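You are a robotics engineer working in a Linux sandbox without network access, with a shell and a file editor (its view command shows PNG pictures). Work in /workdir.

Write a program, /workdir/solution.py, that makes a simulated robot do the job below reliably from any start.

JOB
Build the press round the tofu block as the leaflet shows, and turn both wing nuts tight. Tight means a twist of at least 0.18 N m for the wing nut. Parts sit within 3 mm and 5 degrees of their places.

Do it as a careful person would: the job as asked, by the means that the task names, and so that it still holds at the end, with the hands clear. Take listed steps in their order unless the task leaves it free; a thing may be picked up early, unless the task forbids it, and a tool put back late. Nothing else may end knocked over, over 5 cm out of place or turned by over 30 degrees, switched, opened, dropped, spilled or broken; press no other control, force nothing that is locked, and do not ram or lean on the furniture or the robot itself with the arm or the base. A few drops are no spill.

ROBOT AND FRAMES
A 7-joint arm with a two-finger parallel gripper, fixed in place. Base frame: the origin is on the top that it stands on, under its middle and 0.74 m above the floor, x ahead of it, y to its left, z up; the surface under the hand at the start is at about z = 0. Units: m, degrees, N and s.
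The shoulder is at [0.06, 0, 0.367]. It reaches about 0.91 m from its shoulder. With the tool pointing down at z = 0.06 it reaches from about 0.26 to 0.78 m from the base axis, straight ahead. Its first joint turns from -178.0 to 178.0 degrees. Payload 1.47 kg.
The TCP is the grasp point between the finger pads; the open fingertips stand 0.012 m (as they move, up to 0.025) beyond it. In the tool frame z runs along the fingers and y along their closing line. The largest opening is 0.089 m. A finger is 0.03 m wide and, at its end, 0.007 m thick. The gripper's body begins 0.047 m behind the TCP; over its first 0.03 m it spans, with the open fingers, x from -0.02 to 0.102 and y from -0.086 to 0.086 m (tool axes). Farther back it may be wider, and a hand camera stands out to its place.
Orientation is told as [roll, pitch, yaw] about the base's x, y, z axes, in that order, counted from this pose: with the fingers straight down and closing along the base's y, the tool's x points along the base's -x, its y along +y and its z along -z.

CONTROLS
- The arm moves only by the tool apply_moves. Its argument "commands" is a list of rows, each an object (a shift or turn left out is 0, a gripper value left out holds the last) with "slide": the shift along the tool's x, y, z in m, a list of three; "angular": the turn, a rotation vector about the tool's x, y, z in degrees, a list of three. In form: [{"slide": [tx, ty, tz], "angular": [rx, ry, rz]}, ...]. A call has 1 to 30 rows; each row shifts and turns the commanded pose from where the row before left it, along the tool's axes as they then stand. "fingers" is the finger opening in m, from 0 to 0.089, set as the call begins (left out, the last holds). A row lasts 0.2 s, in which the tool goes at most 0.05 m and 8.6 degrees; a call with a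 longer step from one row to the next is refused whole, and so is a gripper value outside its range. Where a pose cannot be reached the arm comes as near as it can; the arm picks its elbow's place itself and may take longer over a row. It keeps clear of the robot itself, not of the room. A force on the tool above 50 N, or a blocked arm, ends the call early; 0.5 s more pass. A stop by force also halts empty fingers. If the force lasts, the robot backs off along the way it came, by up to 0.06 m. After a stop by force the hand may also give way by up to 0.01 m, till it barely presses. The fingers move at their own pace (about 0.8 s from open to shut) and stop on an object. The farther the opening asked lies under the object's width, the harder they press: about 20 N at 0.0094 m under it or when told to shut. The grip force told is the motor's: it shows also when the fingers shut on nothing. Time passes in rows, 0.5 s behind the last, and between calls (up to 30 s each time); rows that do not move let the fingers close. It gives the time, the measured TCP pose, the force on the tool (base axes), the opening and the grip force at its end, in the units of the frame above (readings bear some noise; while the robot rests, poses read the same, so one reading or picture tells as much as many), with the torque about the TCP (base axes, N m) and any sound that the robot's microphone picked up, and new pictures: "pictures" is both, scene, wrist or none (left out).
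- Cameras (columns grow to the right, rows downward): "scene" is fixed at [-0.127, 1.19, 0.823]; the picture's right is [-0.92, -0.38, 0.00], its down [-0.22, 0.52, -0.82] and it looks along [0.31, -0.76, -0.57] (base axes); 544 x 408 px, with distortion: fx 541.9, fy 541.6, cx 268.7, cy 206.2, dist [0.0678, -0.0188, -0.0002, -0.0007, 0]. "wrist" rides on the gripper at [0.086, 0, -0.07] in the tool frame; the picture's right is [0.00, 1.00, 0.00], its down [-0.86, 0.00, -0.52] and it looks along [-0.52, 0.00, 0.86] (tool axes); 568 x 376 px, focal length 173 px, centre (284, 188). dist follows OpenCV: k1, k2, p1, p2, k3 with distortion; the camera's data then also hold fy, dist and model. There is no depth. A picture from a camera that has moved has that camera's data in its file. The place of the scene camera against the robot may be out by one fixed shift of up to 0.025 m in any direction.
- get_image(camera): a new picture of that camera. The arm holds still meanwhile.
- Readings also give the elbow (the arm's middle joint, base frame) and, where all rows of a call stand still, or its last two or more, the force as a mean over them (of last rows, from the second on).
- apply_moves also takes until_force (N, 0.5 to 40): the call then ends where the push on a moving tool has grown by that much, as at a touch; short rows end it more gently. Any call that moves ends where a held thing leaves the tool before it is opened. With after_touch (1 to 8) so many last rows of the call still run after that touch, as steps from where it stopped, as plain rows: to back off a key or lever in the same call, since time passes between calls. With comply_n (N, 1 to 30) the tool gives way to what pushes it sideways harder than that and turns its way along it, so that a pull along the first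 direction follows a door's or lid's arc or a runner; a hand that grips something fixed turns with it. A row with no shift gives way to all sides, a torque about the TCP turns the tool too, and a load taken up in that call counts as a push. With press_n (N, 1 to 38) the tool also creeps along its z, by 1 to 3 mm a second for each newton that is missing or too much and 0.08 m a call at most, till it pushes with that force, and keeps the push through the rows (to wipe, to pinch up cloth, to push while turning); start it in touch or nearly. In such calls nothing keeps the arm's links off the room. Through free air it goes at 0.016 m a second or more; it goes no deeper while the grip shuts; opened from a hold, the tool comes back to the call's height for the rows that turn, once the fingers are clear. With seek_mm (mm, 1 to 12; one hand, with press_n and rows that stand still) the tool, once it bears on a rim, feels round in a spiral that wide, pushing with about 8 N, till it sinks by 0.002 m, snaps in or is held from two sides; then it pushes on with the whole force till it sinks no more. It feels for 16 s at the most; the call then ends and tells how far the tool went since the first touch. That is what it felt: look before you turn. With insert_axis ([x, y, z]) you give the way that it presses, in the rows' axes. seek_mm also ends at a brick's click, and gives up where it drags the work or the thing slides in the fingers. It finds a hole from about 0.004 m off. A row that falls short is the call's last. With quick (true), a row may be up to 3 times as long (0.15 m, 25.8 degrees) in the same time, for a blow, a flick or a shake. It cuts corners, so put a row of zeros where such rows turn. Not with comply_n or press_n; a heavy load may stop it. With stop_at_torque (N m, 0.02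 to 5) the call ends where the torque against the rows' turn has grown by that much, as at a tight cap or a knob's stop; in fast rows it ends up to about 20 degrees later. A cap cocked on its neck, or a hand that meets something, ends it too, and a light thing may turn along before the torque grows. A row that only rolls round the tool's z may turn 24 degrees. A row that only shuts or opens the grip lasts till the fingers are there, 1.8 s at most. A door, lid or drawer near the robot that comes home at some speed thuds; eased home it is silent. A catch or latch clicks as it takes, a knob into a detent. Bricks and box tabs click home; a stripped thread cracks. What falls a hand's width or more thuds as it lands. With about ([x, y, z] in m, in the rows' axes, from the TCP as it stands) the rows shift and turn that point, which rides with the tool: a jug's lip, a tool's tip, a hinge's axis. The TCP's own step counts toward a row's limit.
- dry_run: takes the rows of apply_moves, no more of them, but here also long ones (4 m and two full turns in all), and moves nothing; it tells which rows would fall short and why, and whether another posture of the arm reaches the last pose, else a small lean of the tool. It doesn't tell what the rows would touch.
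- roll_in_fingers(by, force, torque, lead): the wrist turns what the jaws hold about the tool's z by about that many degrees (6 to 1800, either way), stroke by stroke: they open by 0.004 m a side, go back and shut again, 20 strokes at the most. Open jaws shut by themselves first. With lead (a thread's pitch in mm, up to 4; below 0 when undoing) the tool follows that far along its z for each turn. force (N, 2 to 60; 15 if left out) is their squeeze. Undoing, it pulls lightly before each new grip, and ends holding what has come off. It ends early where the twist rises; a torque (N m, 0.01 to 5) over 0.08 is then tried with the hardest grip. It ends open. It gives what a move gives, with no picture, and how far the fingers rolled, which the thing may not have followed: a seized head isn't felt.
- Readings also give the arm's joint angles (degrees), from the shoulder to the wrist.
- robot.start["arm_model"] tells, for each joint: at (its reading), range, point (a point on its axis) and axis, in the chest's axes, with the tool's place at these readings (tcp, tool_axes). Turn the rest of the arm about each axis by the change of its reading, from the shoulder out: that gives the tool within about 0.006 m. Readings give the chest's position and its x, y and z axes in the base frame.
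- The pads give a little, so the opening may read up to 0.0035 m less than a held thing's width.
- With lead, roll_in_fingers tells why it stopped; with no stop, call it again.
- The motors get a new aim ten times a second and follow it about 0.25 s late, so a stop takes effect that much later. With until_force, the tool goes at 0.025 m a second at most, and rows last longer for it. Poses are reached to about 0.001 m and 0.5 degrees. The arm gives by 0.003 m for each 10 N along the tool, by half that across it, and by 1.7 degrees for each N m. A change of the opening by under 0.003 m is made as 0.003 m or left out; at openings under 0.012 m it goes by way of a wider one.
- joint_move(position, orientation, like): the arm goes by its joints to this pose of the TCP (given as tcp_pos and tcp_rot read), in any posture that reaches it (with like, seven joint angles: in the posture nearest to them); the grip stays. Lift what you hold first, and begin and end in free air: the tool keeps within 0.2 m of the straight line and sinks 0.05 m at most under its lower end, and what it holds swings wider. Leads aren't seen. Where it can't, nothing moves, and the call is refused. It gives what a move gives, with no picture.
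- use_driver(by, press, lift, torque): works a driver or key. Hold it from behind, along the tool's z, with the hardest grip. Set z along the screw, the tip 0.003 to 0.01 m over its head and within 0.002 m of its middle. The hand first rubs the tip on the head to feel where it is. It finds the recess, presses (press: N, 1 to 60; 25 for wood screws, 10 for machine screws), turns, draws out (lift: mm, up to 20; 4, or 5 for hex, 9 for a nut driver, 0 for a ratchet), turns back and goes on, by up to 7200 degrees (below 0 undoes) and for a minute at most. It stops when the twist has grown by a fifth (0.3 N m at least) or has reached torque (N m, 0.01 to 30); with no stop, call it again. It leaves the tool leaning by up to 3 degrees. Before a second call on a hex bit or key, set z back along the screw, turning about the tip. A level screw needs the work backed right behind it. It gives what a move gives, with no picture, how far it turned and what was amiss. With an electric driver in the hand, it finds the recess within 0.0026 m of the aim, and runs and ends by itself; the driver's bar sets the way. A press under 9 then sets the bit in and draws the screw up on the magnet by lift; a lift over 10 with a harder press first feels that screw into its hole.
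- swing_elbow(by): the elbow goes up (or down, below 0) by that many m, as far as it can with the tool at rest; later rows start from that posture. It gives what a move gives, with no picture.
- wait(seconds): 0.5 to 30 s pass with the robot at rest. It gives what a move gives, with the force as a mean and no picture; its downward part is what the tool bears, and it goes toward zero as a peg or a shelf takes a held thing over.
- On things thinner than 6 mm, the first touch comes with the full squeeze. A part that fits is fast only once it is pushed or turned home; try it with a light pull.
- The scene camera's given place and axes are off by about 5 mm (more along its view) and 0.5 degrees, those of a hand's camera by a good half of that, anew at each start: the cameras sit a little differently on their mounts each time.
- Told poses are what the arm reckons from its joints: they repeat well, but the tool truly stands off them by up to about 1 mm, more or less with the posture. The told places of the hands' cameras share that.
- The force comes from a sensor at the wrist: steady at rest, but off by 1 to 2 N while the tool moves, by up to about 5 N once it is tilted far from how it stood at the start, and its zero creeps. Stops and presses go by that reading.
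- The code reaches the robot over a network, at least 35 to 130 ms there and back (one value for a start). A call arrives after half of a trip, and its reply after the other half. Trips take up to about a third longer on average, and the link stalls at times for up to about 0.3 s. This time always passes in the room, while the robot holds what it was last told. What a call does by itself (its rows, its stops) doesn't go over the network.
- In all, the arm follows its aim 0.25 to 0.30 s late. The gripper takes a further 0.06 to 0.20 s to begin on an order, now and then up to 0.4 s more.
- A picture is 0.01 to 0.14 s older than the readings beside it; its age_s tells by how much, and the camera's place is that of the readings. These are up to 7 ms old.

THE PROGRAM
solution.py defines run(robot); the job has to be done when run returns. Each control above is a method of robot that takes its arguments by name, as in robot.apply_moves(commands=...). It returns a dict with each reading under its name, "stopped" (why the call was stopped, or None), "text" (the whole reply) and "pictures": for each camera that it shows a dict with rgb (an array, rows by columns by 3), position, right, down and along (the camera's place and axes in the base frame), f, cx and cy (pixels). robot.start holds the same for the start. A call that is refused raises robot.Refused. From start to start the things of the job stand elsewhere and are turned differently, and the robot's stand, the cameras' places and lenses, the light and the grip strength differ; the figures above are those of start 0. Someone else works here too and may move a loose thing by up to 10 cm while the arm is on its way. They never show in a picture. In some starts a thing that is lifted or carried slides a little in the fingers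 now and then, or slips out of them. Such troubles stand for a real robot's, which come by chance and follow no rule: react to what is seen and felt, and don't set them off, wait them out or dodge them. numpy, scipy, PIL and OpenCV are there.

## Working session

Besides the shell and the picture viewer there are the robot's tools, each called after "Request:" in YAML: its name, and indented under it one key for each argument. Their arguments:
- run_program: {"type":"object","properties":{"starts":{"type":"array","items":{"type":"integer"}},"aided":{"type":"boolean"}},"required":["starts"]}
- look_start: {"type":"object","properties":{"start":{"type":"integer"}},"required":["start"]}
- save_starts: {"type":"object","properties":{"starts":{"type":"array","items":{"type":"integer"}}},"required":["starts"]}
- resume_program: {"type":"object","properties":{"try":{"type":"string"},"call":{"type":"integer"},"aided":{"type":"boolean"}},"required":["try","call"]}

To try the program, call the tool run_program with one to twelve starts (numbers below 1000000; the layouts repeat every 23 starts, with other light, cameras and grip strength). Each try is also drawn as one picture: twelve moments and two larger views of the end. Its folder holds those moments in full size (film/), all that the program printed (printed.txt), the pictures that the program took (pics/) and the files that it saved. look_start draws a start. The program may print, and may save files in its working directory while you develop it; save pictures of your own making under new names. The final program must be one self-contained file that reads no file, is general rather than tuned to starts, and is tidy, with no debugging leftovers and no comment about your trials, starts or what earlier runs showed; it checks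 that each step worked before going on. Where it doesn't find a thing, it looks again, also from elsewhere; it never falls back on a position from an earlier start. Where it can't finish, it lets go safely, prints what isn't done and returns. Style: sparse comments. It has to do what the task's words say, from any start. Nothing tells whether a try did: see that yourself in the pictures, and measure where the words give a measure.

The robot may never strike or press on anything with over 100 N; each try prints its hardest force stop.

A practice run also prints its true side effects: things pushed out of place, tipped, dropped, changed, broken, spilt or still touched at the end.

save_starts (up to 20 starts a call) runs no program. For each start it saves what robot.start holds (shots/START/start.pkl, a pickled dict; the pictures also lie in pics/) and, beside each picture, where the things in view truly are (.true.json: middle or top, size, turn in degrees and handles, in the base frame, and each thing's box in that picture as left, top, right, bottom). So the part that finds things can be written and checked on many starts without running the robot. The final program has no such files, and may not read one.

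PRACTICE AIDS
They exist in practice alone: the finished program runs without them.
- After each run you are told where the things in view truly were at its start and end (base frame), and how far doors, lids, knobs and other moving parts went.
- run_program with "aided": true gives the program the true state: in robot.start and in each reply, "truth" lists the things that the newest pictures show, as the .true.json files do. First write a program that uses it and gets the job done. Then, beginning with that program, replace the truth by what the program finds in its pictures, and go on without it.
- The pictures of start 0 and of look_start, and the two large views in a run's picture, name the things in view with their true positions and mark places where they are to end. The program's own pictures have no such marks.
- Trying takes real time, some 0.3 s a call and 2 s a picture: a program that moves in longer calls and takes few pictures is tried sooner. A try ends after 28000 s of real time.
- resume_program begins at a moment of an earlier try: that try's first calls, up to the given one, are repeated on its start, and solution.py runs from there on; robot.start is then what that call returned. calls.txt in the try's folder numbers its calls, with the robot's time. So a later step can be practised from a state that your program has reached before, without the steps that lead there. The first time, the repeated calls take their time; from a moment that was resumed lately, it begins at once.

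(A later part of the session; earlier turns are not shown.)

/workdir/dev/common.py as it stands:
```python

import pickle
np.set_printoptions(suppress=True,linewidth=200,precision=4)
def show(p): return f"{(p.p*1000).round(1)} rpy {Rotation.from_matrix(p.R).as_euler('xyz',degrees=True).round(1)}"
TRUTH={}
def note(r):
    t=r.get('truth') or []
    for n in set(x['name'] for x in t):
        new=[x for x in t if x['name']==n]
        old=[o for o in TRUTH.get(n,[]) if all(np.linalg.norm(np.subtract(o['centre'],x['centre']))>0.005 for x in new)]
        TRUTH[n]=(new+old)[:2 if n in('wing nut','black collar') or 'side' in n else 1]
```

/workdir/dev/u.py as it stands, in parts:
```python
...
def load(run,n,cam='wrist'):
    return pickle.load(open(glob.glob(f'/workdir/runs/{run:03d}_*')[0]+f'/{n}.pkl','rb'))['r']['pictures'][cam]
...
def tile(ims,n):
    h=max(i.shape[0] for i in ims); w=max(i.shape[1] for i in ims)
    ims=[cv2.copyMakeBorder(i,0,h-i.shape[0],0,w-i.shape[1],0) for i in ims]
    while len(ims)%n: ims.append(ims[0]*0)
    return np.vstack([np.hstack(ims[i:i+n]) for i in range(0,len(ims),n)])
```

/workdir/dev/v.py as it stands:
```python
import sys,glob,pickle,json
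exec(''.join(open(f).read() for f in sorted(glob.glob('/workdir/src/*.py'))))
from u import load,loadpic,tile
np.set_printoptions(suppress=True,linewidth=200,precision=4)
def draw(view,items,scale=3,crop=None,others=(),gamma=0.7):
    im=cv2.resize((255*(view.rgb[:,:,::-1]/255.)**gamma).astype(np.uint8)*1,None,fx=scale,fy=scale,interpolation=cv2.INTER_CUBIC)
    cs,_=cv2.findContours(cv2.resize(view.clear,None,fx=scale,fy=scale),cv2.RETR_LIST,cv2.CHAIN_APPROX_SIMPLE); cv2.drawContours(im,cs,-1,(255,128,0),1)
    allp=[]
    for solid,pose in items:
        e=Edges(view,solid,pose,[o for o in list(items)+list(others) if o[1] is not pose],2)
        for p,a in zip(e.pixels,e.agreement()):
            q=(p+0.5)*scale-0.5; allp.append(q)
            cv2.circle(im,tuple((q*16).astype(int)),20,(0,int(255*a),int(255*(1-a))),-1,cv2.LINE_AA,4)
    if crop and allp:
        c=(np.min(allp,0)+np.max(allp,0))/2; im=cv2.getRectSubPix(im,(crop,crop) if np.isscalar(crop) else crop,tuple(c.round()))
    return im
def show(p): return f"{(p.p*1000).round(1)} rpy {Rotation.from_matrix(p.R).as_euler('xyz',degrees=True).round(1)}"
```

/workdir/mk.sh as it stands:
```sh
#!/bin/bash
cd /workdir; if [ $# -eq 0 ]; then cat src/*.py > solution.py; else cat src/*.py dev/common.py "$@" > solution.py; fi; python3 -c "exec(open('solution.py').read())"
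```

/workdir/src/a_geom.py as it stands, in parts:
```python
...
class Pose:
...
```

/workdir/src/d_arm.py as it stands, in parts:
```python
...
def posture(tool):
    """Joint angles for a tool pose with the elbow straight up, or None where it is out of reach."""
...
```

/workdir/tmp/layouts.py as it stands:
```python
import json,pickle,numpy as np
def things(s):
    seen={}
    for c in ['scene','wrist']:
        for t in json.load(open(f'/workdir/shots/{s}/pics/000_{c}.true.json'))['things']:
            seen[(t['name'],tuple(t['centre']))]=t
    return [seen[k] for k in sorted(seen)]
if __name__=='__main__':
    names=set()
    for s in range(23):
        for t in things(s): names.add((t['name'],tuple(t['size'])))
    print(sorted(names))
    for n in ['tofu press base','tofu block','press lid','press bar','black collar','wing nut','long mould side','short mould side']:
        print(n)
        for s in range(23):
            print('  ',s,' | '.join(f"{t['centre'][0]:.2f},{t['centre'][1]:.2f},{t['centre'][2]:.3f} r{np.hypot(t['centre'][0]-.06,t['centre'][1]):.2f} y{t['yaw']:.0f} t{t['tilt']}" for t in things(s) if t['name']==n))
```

Request:
run_program:
  starts: [0,2,5,7]
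  aided: true

```text
start 0: the program ran to its end; ended at 86 s after 88 calls; force stops 0; side effects: none; picture: runs/006_start0/film.png
truly, at the start (base frame, m): tofu press base middle [0.254, 0.185, 0.07], turned 84.0 degrees; tofu block middle [0.218, -0.055, 0.028], turned -90.0 degrees; long mould side middle [0.192, 0.482, 0.041], turned -87.0 degrees; short mould side middle [0.342, 0.49, 0.037], turned -87.0 degrees; black collar middle [0.384, -0.044, 0.016], turned 7.0 degrees; long mould side middle [0.267, 0.486, 0.041], turned -87.0 degrees; short mould side middle [0.417, 0.493, 0.037], turned -87.0 degrees; black collar middle [0.277, -0.143, 0.016], turned -113.0 degrees; press lid middle [0.218, -0.2, 0.03], turned -90.0 degrees; press bar middle [0.484, -0.184, 0.015], turned 96.0 degrees; wing nut middle [0.278, -0.285, 0.019], turned -115.0 degrees; wing nut middle [0.303, -0.21, 0.019], turned 61.0 degrees; green board middle [0.306, 0.508, 0.011], turned -87.0 degrees; tofu press leaflet middle [0.592, 0.196, 0.133], turned -90.0 degrees
truly, at the end (base frame, m): tofu press base middle [0.254, 0.185, 0.07], turned 84.0 degrees; tofu block middle [0.218, -0.055, 0.028], turned -90.0 degrees; long mould side middle [0.192, 0.482, 0.041], turned -87.0 degrees; short mould side middle [0.342, 0.49, 0.037], turned -87.0 degrees; black collar middle [0.384, -0.044, 0.016], turned 7.0 degrees; long mould side middle [0.267, 0.486, 0.041], turned -87.0 degrees; short mould side middle [0.417, 0.493, 0.037], turned -87.0 degrees; black collar middle [0.277, -0.143, 0.016], turned -113.0 degrees; press lid middle [0.218, -0.2, 0.03], turned -90.0 degrees; press bar middle [0.484, -0.184, 0.015], turned 96.0 degrees; wing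 nut middle [0.278, -0.285, 0.019], turned -115.0 degrees; wing nut middle [0.303, -0.21, 0.019], turned 61.0 degrees; green board middle [0.306, 0.508, 0.011], turned -87.0 degrees; tofu press leaflet middle [0.592, 0.196, 0.133], turned -90.0 degrees; bamboo tray middle [0.478, 0.85, 0.011], turned -90.0 degrees
posture [  91.4 -358.6  320. ] rpy [180. -12. -15.] [-88.2 -23.4  -3.  142.3  12.4  58.7 -82.3] [-91. -23.   0. 142.  14.  59. -83.]
posture [ 484. -184.  220.] rpy [180.    0.  -23.5] [-27.7   6.8   4.2 127.5  -0.5  45.7   0.2] [-23.   7.   0. 128.   0.  46.   0.]

start 2: the program ran to its end; ended at 91 s after 84 calls; force stops 0; side effects: none; picture: runs/006_start2/film.png
truly, at the start (base frame, m): tofu press base middle [0.518, 0.019, 0.07], turned -135.0 degrees; tofu block middle [0.264, -0.031, 0.028], turned 27.0 degrees; long mould side middle [0.613, 0.345, 0.041], turned -138.0 degrees; short mould side middle [0.713, 0.233, 0.037], turned -138.0 degrees; black collar middle [0.384, -0.086, 0.016], turned 144.0 degrees; long mould side middle [0.663, 0.289, 0.041], turned -138.0 degrees; short mould side middle [0.763, 0.177, 0.037], turned -138.0 degrees; black collar middle [0.407, -0.252, 0.011], turned 51.0 degrees; press lid middle [0.123, -0.186, 0.03], turned -102.0 degrees; press bar middle [0.327, -0.222, 0.018], turned -137.0 degrees; wing nut middle [0.256, -0.152, 0.019], turned -72.0 degrees; wing nut middle [0.163, -0.3, 0.009], turned -84.0 degrees; tofu press leaflet middle [0.663, -0.182, 0.133], turned -134.0 degrees; teal board middle [0.259, -0.148, 0.005], turned -137.0 degrees
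truly, at the end (base frame, m): tofu press base middle [0.518, 0.019, 0.07], turned -135.0 degrees; tofu block middle [0.264, -0.031, 0.028], turned 27.0 degrees; long mould side middle [0.613, 0.345, 0.041], turned -138.0 degrees; short mould side middle [0.713, 0.233, 0.037], turned -138.0 degrees; black collar middle [0.384, -0.086, 0.016], turned 144.0 degrees; long mould side middle [0.663, 0.289, 0.041], turned -138.0 degrees; short mould side middle [0.763, 0.177, 0.037], turned -138.0 degrees; black collar middle [0.407, -0.252, 0.011], turned 51.0 degrees; press lid middle [0.123, -0.186, 0.03], turned -102.0 degrees; press bar middle [0.327, -0.222, 0.018], turned -137.0 degrees; wing nut middle [0.256, -0.152, 0.019], turned -72.0 degrees; wing nut middle [0.163, -0.3, 0.009], turned -84.0 degrees; green board middle [0.705, 0.273, 0.011], turned -138.0 degrees; tofu press leaflet middle [0.663, -0.182, 0.133], turned -134.0 degrees
posture [  91.4 -358.6  320. ] rpy [180. -12. -15.] [-88.1 -23.4  -3.3 142.2  12.2  58.7 -82.3] [-91. -23.   0. 142.  14.  59. -83.]
posture [518.  19. 190.] rpy [-180.     0.   -97.6] [ -2.1   9.8   4.4 129.7  -1.   40.6 100.6] [  2.  10.   0. 130.   0.  40. 100.]
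posture [518.  19. 190.] rpy [180.   0. -45.] [  7.    9.7  -4.7 129.9   1.6  40.4  46.1] [  2.  10.   0. 130.   0.  40.  47.]
FAILED [ 124.2 -189.4  220. ] rpy [180.    0.  -71.3] the arm can't go there (it found no way there; nothing moved)
posture [ 407. -252.  220.] rpy [180.   0. -36.] [-25.6   1.1 -10.1 134.9   0.1  43.9   0.1] [-36.   1.   0. 135.   0.  44.  -0.]

start 5: the program ran to its end; ended at 88 s after 88 calls; force stops 0; side effects: none; picture: runs/006_start5/film.png
truly, at the start (base frame, m): tofu press base middle [0.286, -0.319, 0.07], turned 178.0 degrees; tofu block middle [-0.014, -0.252, 0.028], turned -8.0 degrees; long mould side middle [0.57, -0.198, 0.041], turned -180.0 degrees; short mould side middle [0.57, -0.348, 0.037], turned -180.0 degrees; black collar middle [0.066, -0.277, 0.016], turned -152.0 degrees; long mould side middle [0.57, -0.273, 0.041], turned -180.0 degrees; short mould side middle [0.57, -0.423, 0.037], turned -180.0 degrees; black collar middle [-0.156, -0.313, 0.016], turned -9.0 degrees; press lid middle [-0.18, -0.239, 0.03], turned 26.0 degrees; press bar middle [0.019, -0.391, 0.018], turned 166.0 degrees; wing nut middle [-0.088, -0.489, 0.011], turned 179.0 degrees; wing nut middle [-0.199, -0.351, 0.009], turned 3.0 degrees; tofu press leaflet middle [0.288, -0.586, 0.133], turned -180.0 degrees; green board middle [0.59, -0.313, 0.011], turned -180.0 degrees
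truly, at the end (base frame, m): tofu press base middle [0.286, -0.319, 0.07], turned 178.0 degrees; tofu block middle [-0.014, -0.252, 0.028], turned -8.0 degrees; long mould side middle [0.57, -0.198, 0.041], turned -180.0 degrees; short mould side middle [0.57, -0.348, 0.037], turned -180.0 degrees; black collar middle [0.066, -0.277, 0.016], turned -152.0 degrees; long mould side middle [0.57, -0.273, 0.041], turned -180.0 degrees; short mould side middle [0.57, -0.423, 0.037], turned -180.0 degrees; black collar middle [-0.156, -0.313, 0.016], turned -9.0 degrees; press lid middle [-0.18, -0.239, 0.03], turned 26.0 degrees; press bar middle [0.019, -0.391, 0.018], turned 166.0 degrees; wing nut middle [-0.088, -0.489, 0.011], turned 179.0 degrees; wing nut middle [-0.199, -0.351, 0.009], turned 3.0 degrees; green board middle [0.59, -0.313, 0.011], turned -180.0 degrees; tofu press leaflet middle [0.288, -0.586, 0.133], turned -180.0 degrees; bamboo tray middle [0.95, -0.478, 0.011], turned 180.0 degrees
posture [  91.4 -358.6  320. ] rpy [180. -12. -15.] [-88.  -23.3  -3.2 142.2  12.2  58.7 -82.3] [-91. -23.   0. 142.  14.  59. -83.]
posture [ 286. -319.  190.] rpy [180.    0.   45.3] [-50.2  -1.2  -4.4 143.7  -0.1  37.7 -99.8] [ -55.   -1.    0.  144.    0.   38. -100.]
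posture [ 286. -319.  190.] rpy [180.   0. -92.] [-49.7  -1.4  -5.1 143.9   0.1  37.4  37. ] [-55.  -1.   0. 144.   0.  38.  37.]
posture [-180. -239.  220.] rpy [-180.     0.  -135.1] [-131.4  -15.7   -3.8  152.6   -1.4   43.     1.2] [-135.  -16.    0.  152.    0.   43.    0.]
posture [-156. -313.  220.] rpy [-180.     0.  -124.6] [-120.2   -7.2   -4.6  144.2   -0.8   43.     0.3] [-125.   -7.    0.  144.    0.   43.    0.]
posture [-199. -351.  220.] rpy [-180.     0.  -126.4] [-115.4    2.5  -11.1  133.2    0.7   44.2   -0.6] [-126.    3.    0.  133.   -0.   44.    0.]

start 7: the program ran to its end; ended at 100 s after 88 calls; force stops 0; side effects: none; picture: runs/006_start7/film.png
truly, at the start (base frame, m): tofu press base middle [0.338, -0.217, 0.07], turned -90.0 degrees; tofu block middle [0.191, -0.418, 0.028], turned 18.0 degrees; long mould side middle [0.196, 0.067, 0.041], turned -91.0 degrees; short mould side middle [0.346, 0.065, 0.037], turned -91.0 degrees; black collar middle [0.285, -0.397, 0.016], turned -106.0 degrees; long mould side middle [0.271, 0.066, 0.041], turned -91.0 degrees; short mould side middle [0.421, 0.064, 0.037], turned -91.0 degrees; black collar middle [0.271, -0.694, 0.016], turned -63.0 degrees; press lid middle [0.213, -0.549, 0.03], turned -35.0 degrees; press bar middle [0.448, -0.552, 0.018], turned 16.0 degrees; wing nut middle [0.297, -0.466, 0.019], turned 93.0 degrees; wing nut middle [0.32, -0.68, 0.019], turned 17.0 degrees; green board middle [0.311, 0.086, 0.011], turned -91.0 degrees; tofu press leaflet middle [0.588, -0.22, 0.133], turned -90.0 degrees
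truly, at the end (base frame, m): tofu press base middle [0.338, -0.217, 0.07], turned -90.0 degrees; tofu block middle [0.191, -0.418, 0.028], turned 18.0 degrees; long mould side middle [0.196, 0.067, 0.041], turned -91.0 degrees; short mould side middle [0.346, 0.065, 0.037], turned -91.0 degrees; black collar middle [0.285, -0.397, 0.016], turned -106.0 degrees; long mould side middle [0.271, 0.066, 0.041], turned -91.0 degrees; short mould side middle [0.421, 0.064, 0.037], turned -91.0 degrees; black collar middle [0.271, -0.694, 0.016], turned -63.0 degrees; press lid middle [0.213, -0.549, 0.03], turned -35.0 degrees; press bar middle [0.448, -0.552, 0.018], turned 16.0 degrees; wing nut middle [0.297, -0.466, 0.019], turned 93.0 degrees; wing nut middle [0.32, -0.68, 0.019], turned 17.0 degrees; green board middle [0.311, 0.086, 0.011], turned -91.0 degrees; tofu press leaflet middle [0.588, -0.22, 0.133], turned -90.0 degrees
posture [  91.4 -358.6  320. ] rpy [180. -12. -15.] [-87.9 -23.3  -3.2 142.2  12.2  58.6 -82.1] [-91. -23.   0. 142.  14.  59. -83.]
posture [ 338. -217.  190.] rpy [180.   0.  62.] [-32.3  -8.5  -5.9 151.7  -1.4  36.5 -99.1] [ -38.   -8.    0.  152.    0.   37. -100.]
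posture [ 191. -418.  220.] rpy [180.    0.  -72.6] [-69.2   3.1  -3.5 132.3   0.7  44.9  -0.6] [-73.   3.   0. 133.   0.  44.   0.]
posture [421.  64. 220.] rpy [180.   0.  89.] [ 13.2 -10.2  -3.2 147.2  -0.8  43.  -78.3] [ 10. -10.   0. 147.   0.  43. -79.]
```

```bash
ls /workdir/runs
```

```text
003_start1
004_start1
005_start1
006_start0
006_start2
006_start5
006_start7
```

```bash
cd /workdir/dev; cat >> v.py <<'E'
def data(s):
    return pickle.load(open(sorted(glob.glob(f'/workdir/runs/*_start{s}/data.pkl'))[-1],'rb'))
def told(c):
    U,_,V=np.linalg.svd(np.stack([c['right'],c['down'],c['along']],1)); return Pose(c['position'],U@V)
E
python3 -c "
from v import *
ims=[]
for s in [0,7]:
    D=[d for d in data(s)['D'] if d['tag']=='survey']
    ims+=[d['pic']['rgb'][:300,:,::-1] for d in D[1:]]
cv2.imwrite('../tmp/a.png',tile(ims,3))
"
```

```text
(no output)
```

View /workdir/tmp/a.png

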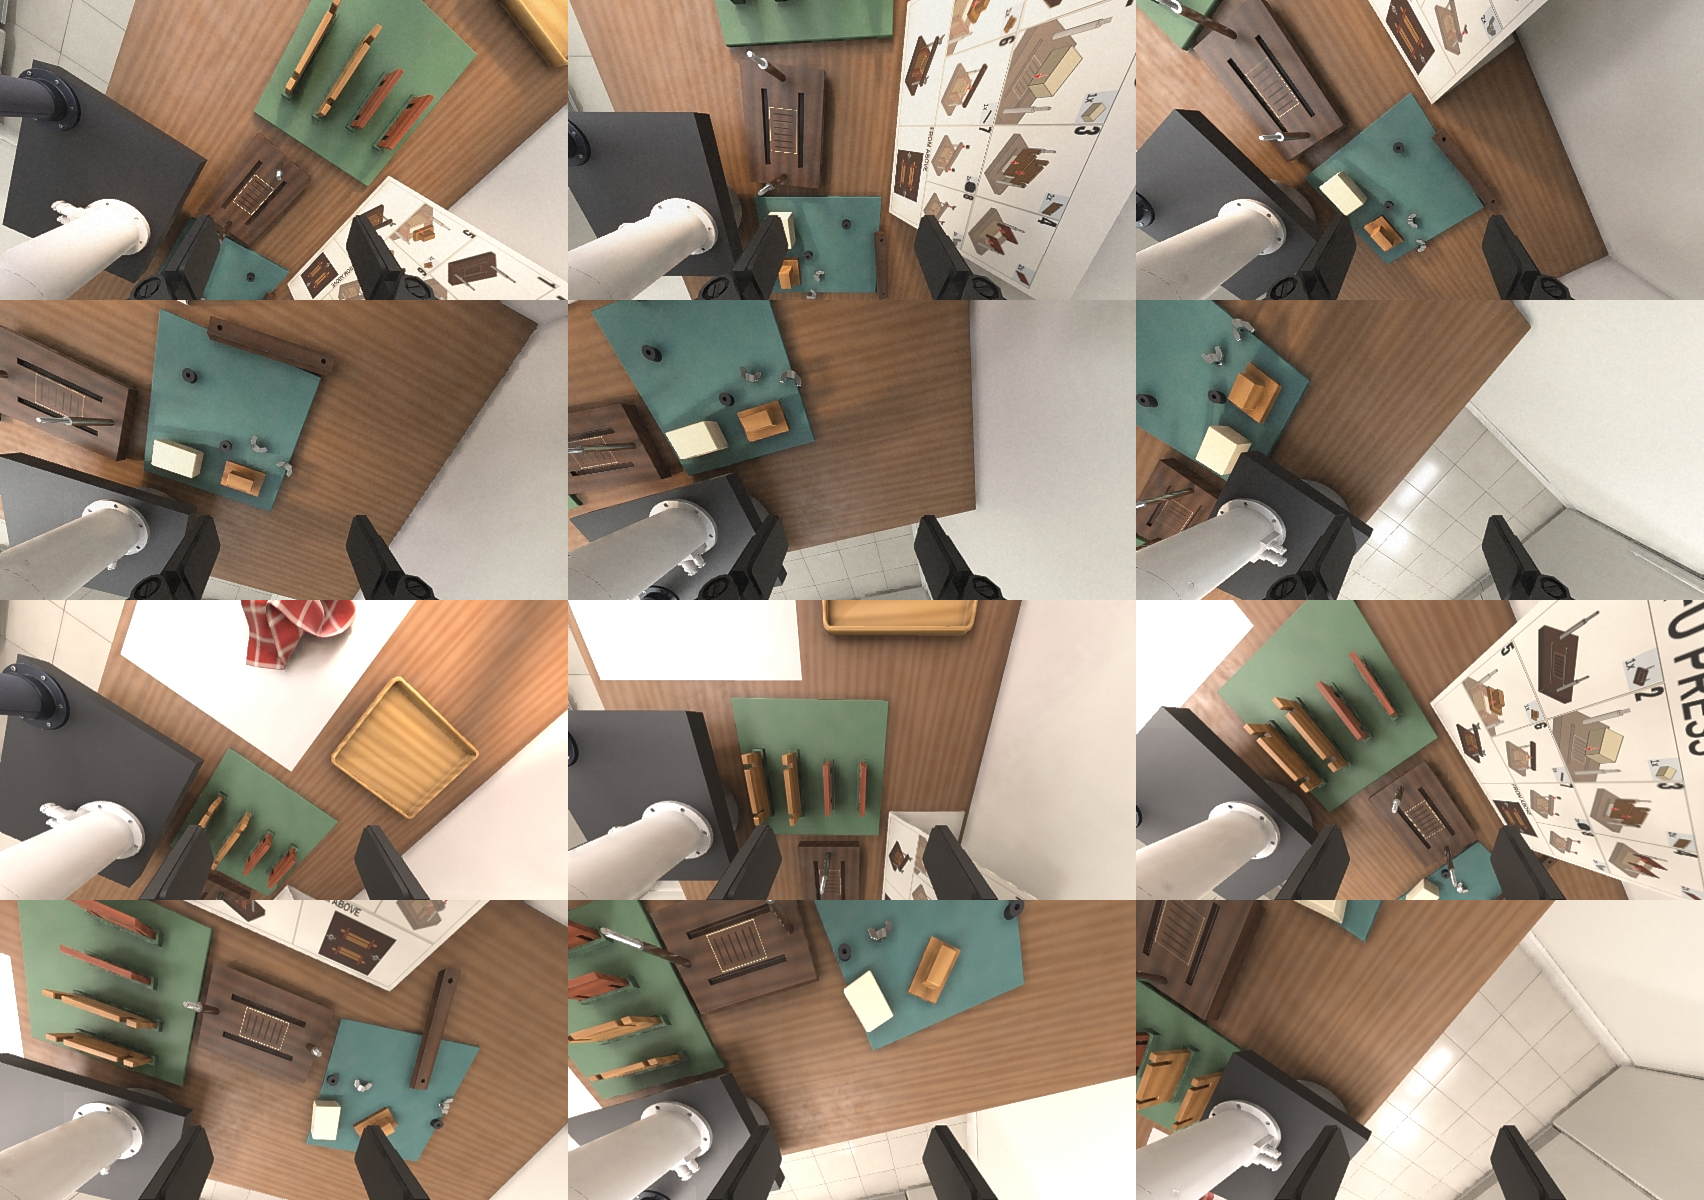

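```bash
cd /workdir; sed -i 's/if d>3:/if d>25:/' dev/e4.py; ./mk.sh dev/e4.py
```

```text
(no output)
```

Request:
run_program:
  starts: [1,3,4,6,8,9,10,11,12,13]
  aided: true

```text
start 1: the program ran to its end; ended at 90 s after 84 calls; force stops 0; side effects: none; picture: runs/007_start1/film.png
truly, at the start (base frame, m): tofu press base middle [0.339, 0.232, 0.07], turned -92.0 degrees; tofu block middle [0.204, 0.001, 0.028], turned -94.0 degrees; long mould side middle [0.189, 0.511, 0.041], turned -89.0 degrees; short mould side middle [0.339, 0.514, 0.037], turned -89.0 degrees; black collar middle [0.316, 0.069, 0.016], turned 144.0 degrees; long mould side middle [0.264, 0.513, 0.041], turned -89.0 degrees; short mould side middle [0.414, 0.515, 0.037], turned -89.0 degrees; black collar middle [0.438, -0.158, 0.016], turned -163.0 degrees; press lid middle [0.193, -0.144, 0.03], turned -94.0 degrees; press bar middle [0.392, -0.088, 0.018], turned -94.0 degrees; wing nut middle [0.271, -0.008, 0.019], turned -97.0 degrees; wing nut middle [0.33, -0.042, 0.019], turned -44.0 degrees; tofu press leaflet middle [0.599, 0.266, 0.133], turned -90.0 degrees; teal board middle [0.293, -0.081, 0.005], turned -94.0 degrees
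truly, at the end (base frame, m): tofu press base middle [0.339, 0.232, 0.07], turned -92.0 degrees; tofu block middle [0.204, 0.001, 0.028], turned -94.0 degrees; long mould side middle [0.189, 0.511, 0.041], turned -89.0 degrees; short mould side middle [0.339, 0.514, 0.037], turned -89.0 degrees; black collar middle [0.316, 0.069, 0.016], turned 144.0 degrees; long mould side middle [0.264, 0.513, 0.041], turned -89.0 degrees; short mould side middle [0.414, 0.515, 0.037], turned -89.0 degrees; black collar middle [0.438, -0.158, 0.016], turned -163.0 degrees; press lid middle [0.193, -0.144, 0.03], turned -94.0 degrees; press bar middle [0.392, -0.088, 0.018], turned -94.0 degrees; wing nut middle [0.271, -0.008, 0.019], turned -97.0 degrees; wing nut middle [0.33, -0.042, 0.019], turned -44.0 degrees; green board middle [0.303, 0.533, 0.011], turned -89.0 degrees; tofu press leaflet middle [0.599, 0.266, 0.133], turned -90.0 degrees; bamboo tray middle [0.478, 0.9, 0.011], turned -90.0 degrees
FAILED [ 195.7 -146.9  220. ] rpy [180.    0.  -47.3] the arm can't go there (it found no way there; nothing moved)

start 3: the program ran to its end; ended at 89 s after 88 calls; force stops 0; side effects: none; picture: runs/007_start3/film.png
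truly, at the start (base frame, m): tofu press base middle [0.294, 0.321, 0.07], turned -93.0 degrees; tofu block middle [0.241, 0.132, 0.028], turned -156.0 degrees; long mould side middle [0.192, 0.624, 0.041], turned -92.0 degrees; short mould side middle [0.342, 0.62, 0.037], turned -92.0 degrees; black collar middle [0.342, 0.113, 0.016], turned -54.0 degrees; long mould side middle [0.267, 0.622, 0.041], turned -92.0 degrees; short mould side middle [0.417, 0.617, 0.037], turned -92.0 degrees; black collar middle [0.291, -0.034, 0.016], turned -22.0 degrees; press lid middle [0.223, -0.02, 0.03], turned -92.0 degrees; press bar middle [0.484, -0.022, 0.016], turned 105.0 degrees; wing nut middle [0.38, -0.045, 0.019], turned -45.0 degrees; wing nut middle [0.342, -0.16, 0.009], turned -170.0 degrees
truly, at the end (base frame, m): tofu press base middle [0.294, 0.321, 0.07], turned -93.0 degrees; tofu block middle [0.241, 0.132, 0.028], turned -156.0 degrees; long mould side middle [0.192, 0.624, 0.041], turned -92.0 degrees; short mould side middle [0.342, 0.62, 0.037], turned -92.0 degrees; black collar middle [0.342, 0.113, 0.016], turned -54.0 degrees; long mould side middle [0.267, 0.622, 0.041], turned -92.0 degrees; short mould side middle [0.417, 0.617, 0.037], turned -92.0 degrees; black collar middle [0.291, -0.034, 0.016], turned -22.0 degrees; press lid middle [0.223, -0.02, 0.03], turned -92.0 degrees; press bar middle [0.484, -0.022, 0.016], turned 105.0 degrees; wing nut middle [0.38, -0.045, 0.019], turned -45.0 degrees; wing nut middle [0.342, -0.16, 0.009], turned -170.0 degrees; green board middle [0.308, 0.641, 0.011], turned -92.0 degrees; tofu press leaflet middle [0.588, 0.33, 0.133], turned -90.0 degrees

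start 4: the program ran to its end; ended at 89 s after 84 calls; force stops 0; side effects: none; picture: runs/007_start4/film.png
truly, at the start (base frame, m): tofu press base middle [0.321, 0.295, 0.07], turned -12.0 degrees; tofu block middle [0.214, 0.067, 0.028], turned -91.0 degrees; long mould side middle [0.194, 0.571, 0.041], turned -89.0 degrees; short mould side middle [0.344, 0.575, 0.037], turned -89.0 degrees; black collar middle [0.292, 0.127, 0.016], turned 63.0 degrees; long mould side middle [0.269, 0.573, 0.041], turned -89.0 degrees; short mould side middle [0.419, 0.576, 0.037], turned -89.0 degrees; black collar middle [0.272, 0.015, 0.016], turned 148.0 degrees; press lid middle [0.211, -0.078, 0.03], turned -91.0 degrees; press bar middle [0.458, -0.088, 0.018], turned 14.0 degrees; wing nut middle [0.481, -0.002, 0.009], turned -97.0 degrees; wing nut middle [0.344, -0.183, 0.009], turned 69.0 degrees; tofu press leaflet middle [0.602, 0.272, 0.133], turned -90.0 degrees; green board middle [0.308, 0.594, 0.011], turned -89.0 degrees; teal board middle [0.307, -0.01, 0.005], turned -91.0 degrees
truly, at the end (base frame, m): tofu press base middle [0.321, 0.295, 0.07], turned -12.0 degrees; tofu block middle [0.214, 0.067, 0.028], turned -91.0 degrees; long mould side middle [0.194, 0.571, 0.041], turned -89.0 degrees; short mould side middle [0.344, 0.575, 0.037], turned -89.0 degrees; black collar middle [0.292, 0.127, 0.016], turned 63.0 degrees; long mould side middle [0.269, 0.573, 0.041], turned -89.0 degrees; short mould side middle [0.419, 0.576, 0.037], turned -89.0 degrees; black collar middle [0.272, 0.015, 0.016], turned 148.0 degrees; press lid middle [0.211, -0.078, 0.03], turned -91.0 degrees; press bar middle [0.458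, -0.088, 0.018], turned 14.0 degrees; wing nut middle [0.481, -0.002, 0.009], turned -97.0 degrees; wing nut middle [0.344, -0.183, 0.009], turned 69.0 degrees; green board middle [0.308, 0.594, 0.011], turned -89.0 degrees; tofu press leaflet middle [0.602, 0.272, 0.133], turned -90.0 degrees; bamboo tray middle [0.478, 0.95, 0.011], turned -90.0 degrees
FAILED [237.7 -91.8 220. ] rpy [180.    0.  -27.3] the arm can't go there (it found no way there; nothing moved)

start 6: the program ran to its end; ended at 83 s after 84 calls; force stops 0; side effects: none; picture: runs/007_start6/film.png
truly, at the start (base frame, m): tofu press base middle [0.306, 0.286, 0.07], turned -18.0 degrees; tofu block middle [0.226, 0.061, 0.028], turned -104.0 degrees; long mould side middle [0.191, 0.585, 0.041], turned -92.0 degrees; short mould side middle [0.341, 0.581, 0.037], turned -92.0 degrees; black collar middle [0.372, 0.064, 0.016], turned 171.0 degrees; long mould side middle [0.266, 0.583, 0.041], turned -92.0 degrees; short mould side middle [0.416, 0.579, 0.037], turned -92.0 degrees; black collar middle [0.283, -0.074, 0.016], turned -88.0 degrees; press lid middle [0.218, -0.1, 0.03], turned -90.0 degrees; press bar middle [0.413, -0.03, 0.018], turned -90.0 degrees; wing nut middle [0.365, -0.037, 0.019], turned -132.0 degrees; wing nut middle [0.331, -0.185, 0.019], turned -141.0 degrees; green board middle [0.306, 0.602, 0.011], turned -92.0 degrees
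truly, at the end (base frame, m): tofu press base middle [0.306, 0.286, 0.07], turned -18.0 degrees; tofu block middle [0.226, 0.061, 0.028], turned -104.0 degrees; long mould side middle [0.191, 0.585, 0.041], turned -92.0 degrees; short mould side middle [0.341, 0.581, 0.037], turned -92.0 degrees; black collar middle [0.372, 0.064, 0.016], turned 171.0 degrees; long mould side middle [0.266, 0.583, 0.041], turned -92.0 degrees; short mould side middle [0.416, 0.579, 0.037], turned -92.0 degrees; black collar middle [0.283, -0.074, 0.016], turned -88.0 degrees; press lid middle [0.218, -0.1, 0.03], turned -90.0 degrees; press bar middle [0.413, -0.03, 0.018], turned -90.0 degrees; wing nut middle [0.365, -0.037, 0.019], turned -132.0 degrees; wing nut middle [0.331, -0.185, 0.019], turned -141.0 degrees; green board middle [0.306, 0.602, 0.011], turned -92.0 degrees; tofu press leaflet middle [0.601, 0.302, 0.133], turned -89.0 degrees
FAILED [ 229. -107.  220.] rpy [180.    0.  -32.3] the arm can't go there (it found no way there; nothing moved)

start 8: the program ran to its end; ended at 91 s after 88 calls; force stops 0; side effects: none; picture: runs/007_start8/film.png
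truly, at the start (base frame, m): tofu press base middle [0.351, 0.279, 0.07], turned -91.0 degrees; tofu block middle [0.214, 0.039, 0.028], turned -89.0 degrees; long mould side middle [0.198, 0.561, 0.041], turned -90.0 degrees; short mould side middle [0.348, 0.561, 0.037], turned -90.0 degrees; black collar middle [0.277, 0.085, 0.016], turned -13.0 degrees; long mould side middle [0.273, 0.561, 0.041], turned -90.0 degrees; short mould side middle [0.423, 0.562, 0.037], turned -90.0 degrees; black collar middle [0.359, 0.031, 0.016], turned -16.0 degrees; press lid middle [0.255, -0.209, 0.028], turned -51.0 degrees; press bar middle [0.411, -0.033, 0.018], turned -89.0 degrees; wing nut middle [0.462, -0.078, 0.019], turned -127.0 degrees; wing nut middle [0.309, -0.076, 0.019], turned 120.0 degrees; tofu press leaflet middle [0.597, 0.278, 0.133], turned -91.0 degrees; green board middle [0.313, 0.581, 0.011], turned -90.0 degrees
truly, at the end (base frame, m): tofu press base middle [0.351, 0.279, 0.07], turned -91.0 degrees; tofu block middle [0.214, 0.039, 0.028], turned -89.0 degrees; long mould side middle [0.198, 0.561, 0.041], turned -90.0 degrees; short mould side middle [0.348, 0.561, 0.037], turned -90.0 degrees; black collar middle [0.277, 0.085, 0.016], turned -13.0 degrees; long mould side middle [0.273, 0.561, 0.041], turned -90.0 degrees; short mould side middle [0.423, 0.562, 0.037], turned -90.0 degrees; black collar middle [0.359, 0.031, 0.016], turned -16.0 degrees; press lid middle [0.255, -0.209, 0.028], turned -51.0 degrees; press bar middle [0.411, -0.033, 0.018], turned -89.0 degrees; wing nut middle [0.462, -0.078, 0.019], turned -127.0 degrees; wing nut middle [0.309, -0.076, 0.019], turned 120.0 degrees; green board middle [0.313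, 0.581, 0.011], turned -90.0 degrees; tofu press leaflet middle [0.597, 0.278, 0.133], turned -91.0 degrees; bamboo tray middle [0.478, 0.95, 0.011], turned -90.0 degrees

start 9: the program ran to its end; ended at 88 s after 84 calls; force stops 0; side effects: none; picture: runs/007_start9/film.png
truly, at the start (base frame, m): tofu press base middle [0.283, 0.301, 0.07], turned -106.0 degrees; tofu block middle [0.227, 0.089, 0.028], turned 175.0 degrees; long mould side middle [0.199, 0.601, 0.041], turned -90.0 degrees; short mould side middle [0.349, 0.601, 0.037], turned -90.0 degrees; black collar middle [0.367, 0.104, 0.016], turned 176.0 degrees; long mould side middle [0.274, 0.601, 0.041], turned -90.0 degrees; short mould side middle [0.424, 0.601, 0.037], turned -90.0 degrees; black collar middle [0.268, -0.064, 0.016], turned 9.0 degrees; press lid middle [0.21, -0.121, 0.03], turned -87.0 degrees; press bar middle [0.435, -0.058, 0.018], turned 132.0 degrees; wing nut middle [0.314, -0.087, 0.021], turned -87.0 degrees; wing nut middle [0.411, -0.201, 0.019], turned 103.0 degrees; tofu press leaflet middle [0.595, 0.31, 0.133], turned -92.0 degrees
truly, at the end (base frame, m): tofu press base middle [0.283, 0.301, 0.07], turned -106.0 degrees; tofu block middle [0.227, 0.089, 0.028], turned 175.0 degrees; long mould side middle [0.199, 0.601, 0.041], turned -90.0 degrees; short mould side middle [0.349, 0.601, 0.037], turned -90.0 degrees; black collar middle [0.367, 0.104, 0.016], turned 176.0 degrees; long mould side middle [0.274, 0.601, 0.041], turned -90.0 degrees; short mould side middle [0.424, 0.601, 0.037], turned -90.0 degrees; press bar middle [0.435, -0.058, 0.018], turned 132.0 degrees; wing nut middle [0.411, -0.201, 0.019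], turned 103.0 degrees; green board middle [0.314, 0.621, 0.011], turned -90.0 degrees; tofu press leaflet middle [0.595, 0.31, 0.133], turned -92.0 degrees; bamboo tray middle [0.478, 0.95, 0.011], turned -90.0 degrees
FAILED [ 215.7 -125.6  220. ] rpy [180.    0.  -38.9] the arm can't go there (it found no way there; nothing moved)

start 10: the program ran to its end; ended at 87 s after 88 calls; force stops 0; side effects: none; picture: runs/007_start10/film.png
truly, at the start (base frame, m): tofu press base middle [0.337, 0.166, 0.07], turned -172.0 degrees; tofu block middle [0.236, -0.048, 0.028], turned 123.0 degrees; long mould side middle [0.198, 0.52, 0.041], turned -90.0 degrees; short mould side middle [0.348, 0.52, 0.037], turned -90.0 degrees; black collar middle [0.319, 0.02, 0.016], turned 110.0 degrees; long mould side middle [0.273, 0.52, 0.041], turned -90.0 degrees; short mould side middle [0.423, 0.52, 0.037], turned -90.0 degrees; black collar middle [0.492, -0.077, 0.006], turned -91.0 degrees; press lid middle [0.215, -0.252, 0.03], turned -16.0 degrees; press bar middle [0.384, -0.172, 0.018], turned 78.0 degrees; wing nut middle [0.27, -0.183, 0.019], turned -150.0 degrees; wing nut middle [0.453, -0.198, 0.019], turned 6.0 degrees; green board middle [0.313, 0.54, 0.011], turned -90.0 degrees; tofu press leaflet middle [0.596, 0.216, 0.133], turned -92.0 degrees
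truly, at the end (base frame, m): tofu press base middle [0.337, 0.166, 0.07], turned -172.0 degrees; tofu block middle [0.236, -0.048, 0.028], turned 123.0 degrees; long mould side middle [0.198, 0.52, 0.041], turned -90.0 degrees; short mould side middle [0.348, 0.52, 0.037], turned -90.0 degrees; black collar middle [0.319, 0.02, 0.016], turned 110.0 degrees; long mould side middle [0.273, 0.52, 0.041], turned -90.0 degrees; short mould side middle [0.423, 0.52, 0.037], turned -90.0 degrees; black collar middle [0.492, -0.077, 0.006], turned -91.0 degrees; press lid middle [0.215, -0.252, 0.03], turned -16.0 degrees; press bar middle [0.384, -0.172, 0.018], turned 78.0 degrees; wing nut middle [0.27, -0.183, 0.019], turned -150.0 degrees; wing nut middle [0.453, -0.198, 0.019], turned 6.0 degrees; green board middle [0.313, 0.54, 0.011], turned -90.0 degrees; tofu press leaflet middle [0.596, 0.216, 0.133], turned -92.0 degrees; bamboo tray middle [0.478, 0.9, 0.011], turned -90.0 degrees

start 11: the program ran to its end; ended at 86 s after 84 calls; force stops 0; side effects: none; picture: runs/007_start11/film.png
truly, at the start (base frame, m): tofu press base middle [0.335, 0.282, 0.07], turned -83.0 degrees; tofu block middle [0.237, 0.062, 0.028], turned 129.0 degrees; long mould side middle [0.198, 0.57, 0.041], turned -90.0 degrees; short mould side middle [0.348, 0.57, 0.037], turned -90.0 degrees; black collar middle [0.347, 0.06, 0.016], turned -40.0 degrees; long mould side middle [0.273, 0.57, 0.041], turned -90.0 degrees; short mould side middle [0.423, 0.57, 0.037], turned -90.0 degrees; black collar middle [0.453, 0.008, 0.016], turned -112.0 degrees; press lid middle [0.22, -0.09, 0.03], turned -80.0 degrees; press bar middle [0.404, -0.03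, 0.018], turned -92.0 degrees; wing nut middle [0.315, -0.019, 0.019], turned 45.0 degrees; wing nut middle [0.478, -0.059, 0.009], turned 127.0 degrees; tofu press leaflet middle [0.595, 0.32, 0.133], turned -91.0 degrees
truly, at the end (base frame, m): tofu press base middle [0.335, 0.282, 0.07], turned -83.0 degrees; tofu block middle [0.237, 0.062, 0.028], turned 129.0 degrees; long mould side middle [0.198, 0.57, 0.041], turned -90.0 degrees; short mould side middle [0.348, 0.57, 0.037], turned -90.0 degrees; black collar middle [0.347, 0.06, 0.016], turned -40.0 degrees; long mould side middle [0.273, 0.57, 0.041], turned -90.0 degrees; short mould side middle [0.423, 0.57, 0.037], turned -90.0 degrees; press bar middle [0.404, -0.03, 0.018], turned -92.0 degrees; wing nut middle [0.315, -0.019, 0.019], turned 45.0 degrees; green board middle [0.313, 0.59, 0.011], turned -90.0 degrees; tofu press leaflet middle [0.595, 0.32, 0.133], turned -91.0 degrees
FAILED [234.3 -98.1 220. ] rpy [180.    0.  -29.4] the arm can't go there (it found no way there; nothing moved)

start 12: the program ran to its end; ended at 87 s after 84 calls; force stops 0; side effects: none; picture: runs/007_start12/film.png
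truly, at the start (base frame, m): tofu press base middle [0.302, 0.333, 0.07], turned -89.0 degrees; tofu block middle [0.208, 0.104, 0.028], turned -89.0 degrees; long mould side middle [0.198, 0.62, 0.041], turned -90.0 degrees; short mould side middle [0.348, 0.62, 0.037], turned -90.0 degrees; black collar middle [0.273, 0.112, 0.016], turned -173.0 degrees; long mould side middle [0.273, 0.62, 0.041], turned -90.0 degrees; short mould side middle [0.423, 0.62, 0.037], turned -90.0 degrees; black collar middle [0.456, 0.06, 0.016], turned 22.0 degrees; press lid middle [0.235, -0.077, 0.03], turned 34.0 degrees; press bar middle [0.404, 0.031, 0.018], turned -89.0 degrees; wing nut middle [0.461, -0.063, 0.019], turned 126.0 degrees; wing nut middle [0.362, -0.139, 0.009], turned 105.0 degrees; green board middle [0.313, 0.64, 0.011], turned -90.0 degrees; tofu press leaflet middle [0.59, 0.388, 0.133], turned -90.0 degrees
truly, at the end (base frame, m): tofu press base middle [0.302, 0.333, 0.07], turned -89.0 degrees; tofu block middle [0.208, 0.104, 0.028], turned -89.0 degrees; long mould side middle [0.198, 0.62, 0.041], turned -90.0 degrees; short mould side middle [0.348, 0.62, 0.037], turned -90.0 degrees; black collar middle [0.273, 0.112, 0.016], turned -173.0 degrees; long mould side middle [0.273, 0.62, 0.041], turned -90.0 degrees; short mould side middle [0.423, 0.62, 0.037], turned -90.0 degrees; black collar middle [0.456, 0.06, 0.016], turned 22.0 degrees; press lid middle [0.235, -0.077, 0.03], turned 34.0 degrees; press bar middle [0.404, 0.031, 0.018], turned -89.0 degrees; wing nut middle [0.461, -0.063, 0.019], turned 126.0 degrees; green board middle [0.313, 0.64, 0.011], turned -90.0 degrees; tofu press leaflet middle [0.59, 0.388, 0.133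], turned -90.0 degrees
FAILED [243.1 -80.5 220. ] rpy [180.    0.  -23.7] the arm can't go there (it found no way there; nothing moved)

start 13: the program ran to its end; ended at 86 s after 84 calls; force stops 0; side effects: none; picture: runs/007_start13/film.png
truly, at the start (base frame, m): tofu press base middle [0.332, 0.298, 0.07], turned -87.0 degrees; tofu block middle [0.196, 0.033, 0.028], turned -90.0 degrees; long mould side middle [0.198, 0.592, 0.041], turned -89.0 degrees; short mould side middle [0.348, 0.594, 0.037], turned -89.0 degrees; black collar middle [0.297, 0.101, 0.016], turned 170.0 degrees; long mould side middle [0.273, 0.593, 0.041], turned -89.0 degrees; short mould side middle [0.423, 0.594, 0.037], turned -89.0 degrees; black collar middle [0.301, -0.001, 0.016], turned -90.0 degrees; press lid middle [0.229, -0.131, 0.03], turned -8.0 degrees; press bar middle [0.44, -0.09, 0.018], turned -67.0 degrees; wing nut middle [0.31, -0.038, 0.019], turned 11.0 degrees; wing nut middle [0.331, -0.183, 0.019], turned 64.0 degrees; tofu press leaflet middle [0.595, 0.295, 0.133], turned -91.0 degrees; green board middle [0.313, 0.613, 0.011], turned -89.0 degrees
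truly, at the end (base frame, m): tofu press base middle [0.332, 0.298, 0.07], turned -87.0 degrees; tofu block middle [0.196, 0.033, 0.028], turned -90.0 degrees; long mould side middle [0.198, 0.592, 0.041], turned -89.0 degrees; short mould side middle [0.348, 0.594, 0.037], turned -89.0 degrees; black collar middle [0.297, 0.101, 0.016], turned 170.0 degrees; long mould side middle [0.273, 0.593, 0.041], turned -89.0 degrees; short mould side middle [0.423, 0.594, 0.037], turned -89.0 degrees; black collar middle [0.301, -0.001, 0.016], turned -90.0 degrees; press lid middle [0.229, -0.131, 0.03], turned -8.0 degrees; press bar middle [0.44, -0.09, 0.018], turned -67.0 degrees; wing nut middle [0.31, -0.038, 0.019], turned 11.0 degrees; wing nut middle [0.331, -0.183, 0.019], turned 64.0 degrees; green board middle [0.313, 0.613, 0.011], turned -89.0 degrees; tofu press leaflet middle [0.595, 0.295, 0.133], turned -91.0 degrees
FAILED [ 229. -131.  220.] rpy [180.    0.  -37.8] the arm can't go there (it found no way there; nothing moved)
```

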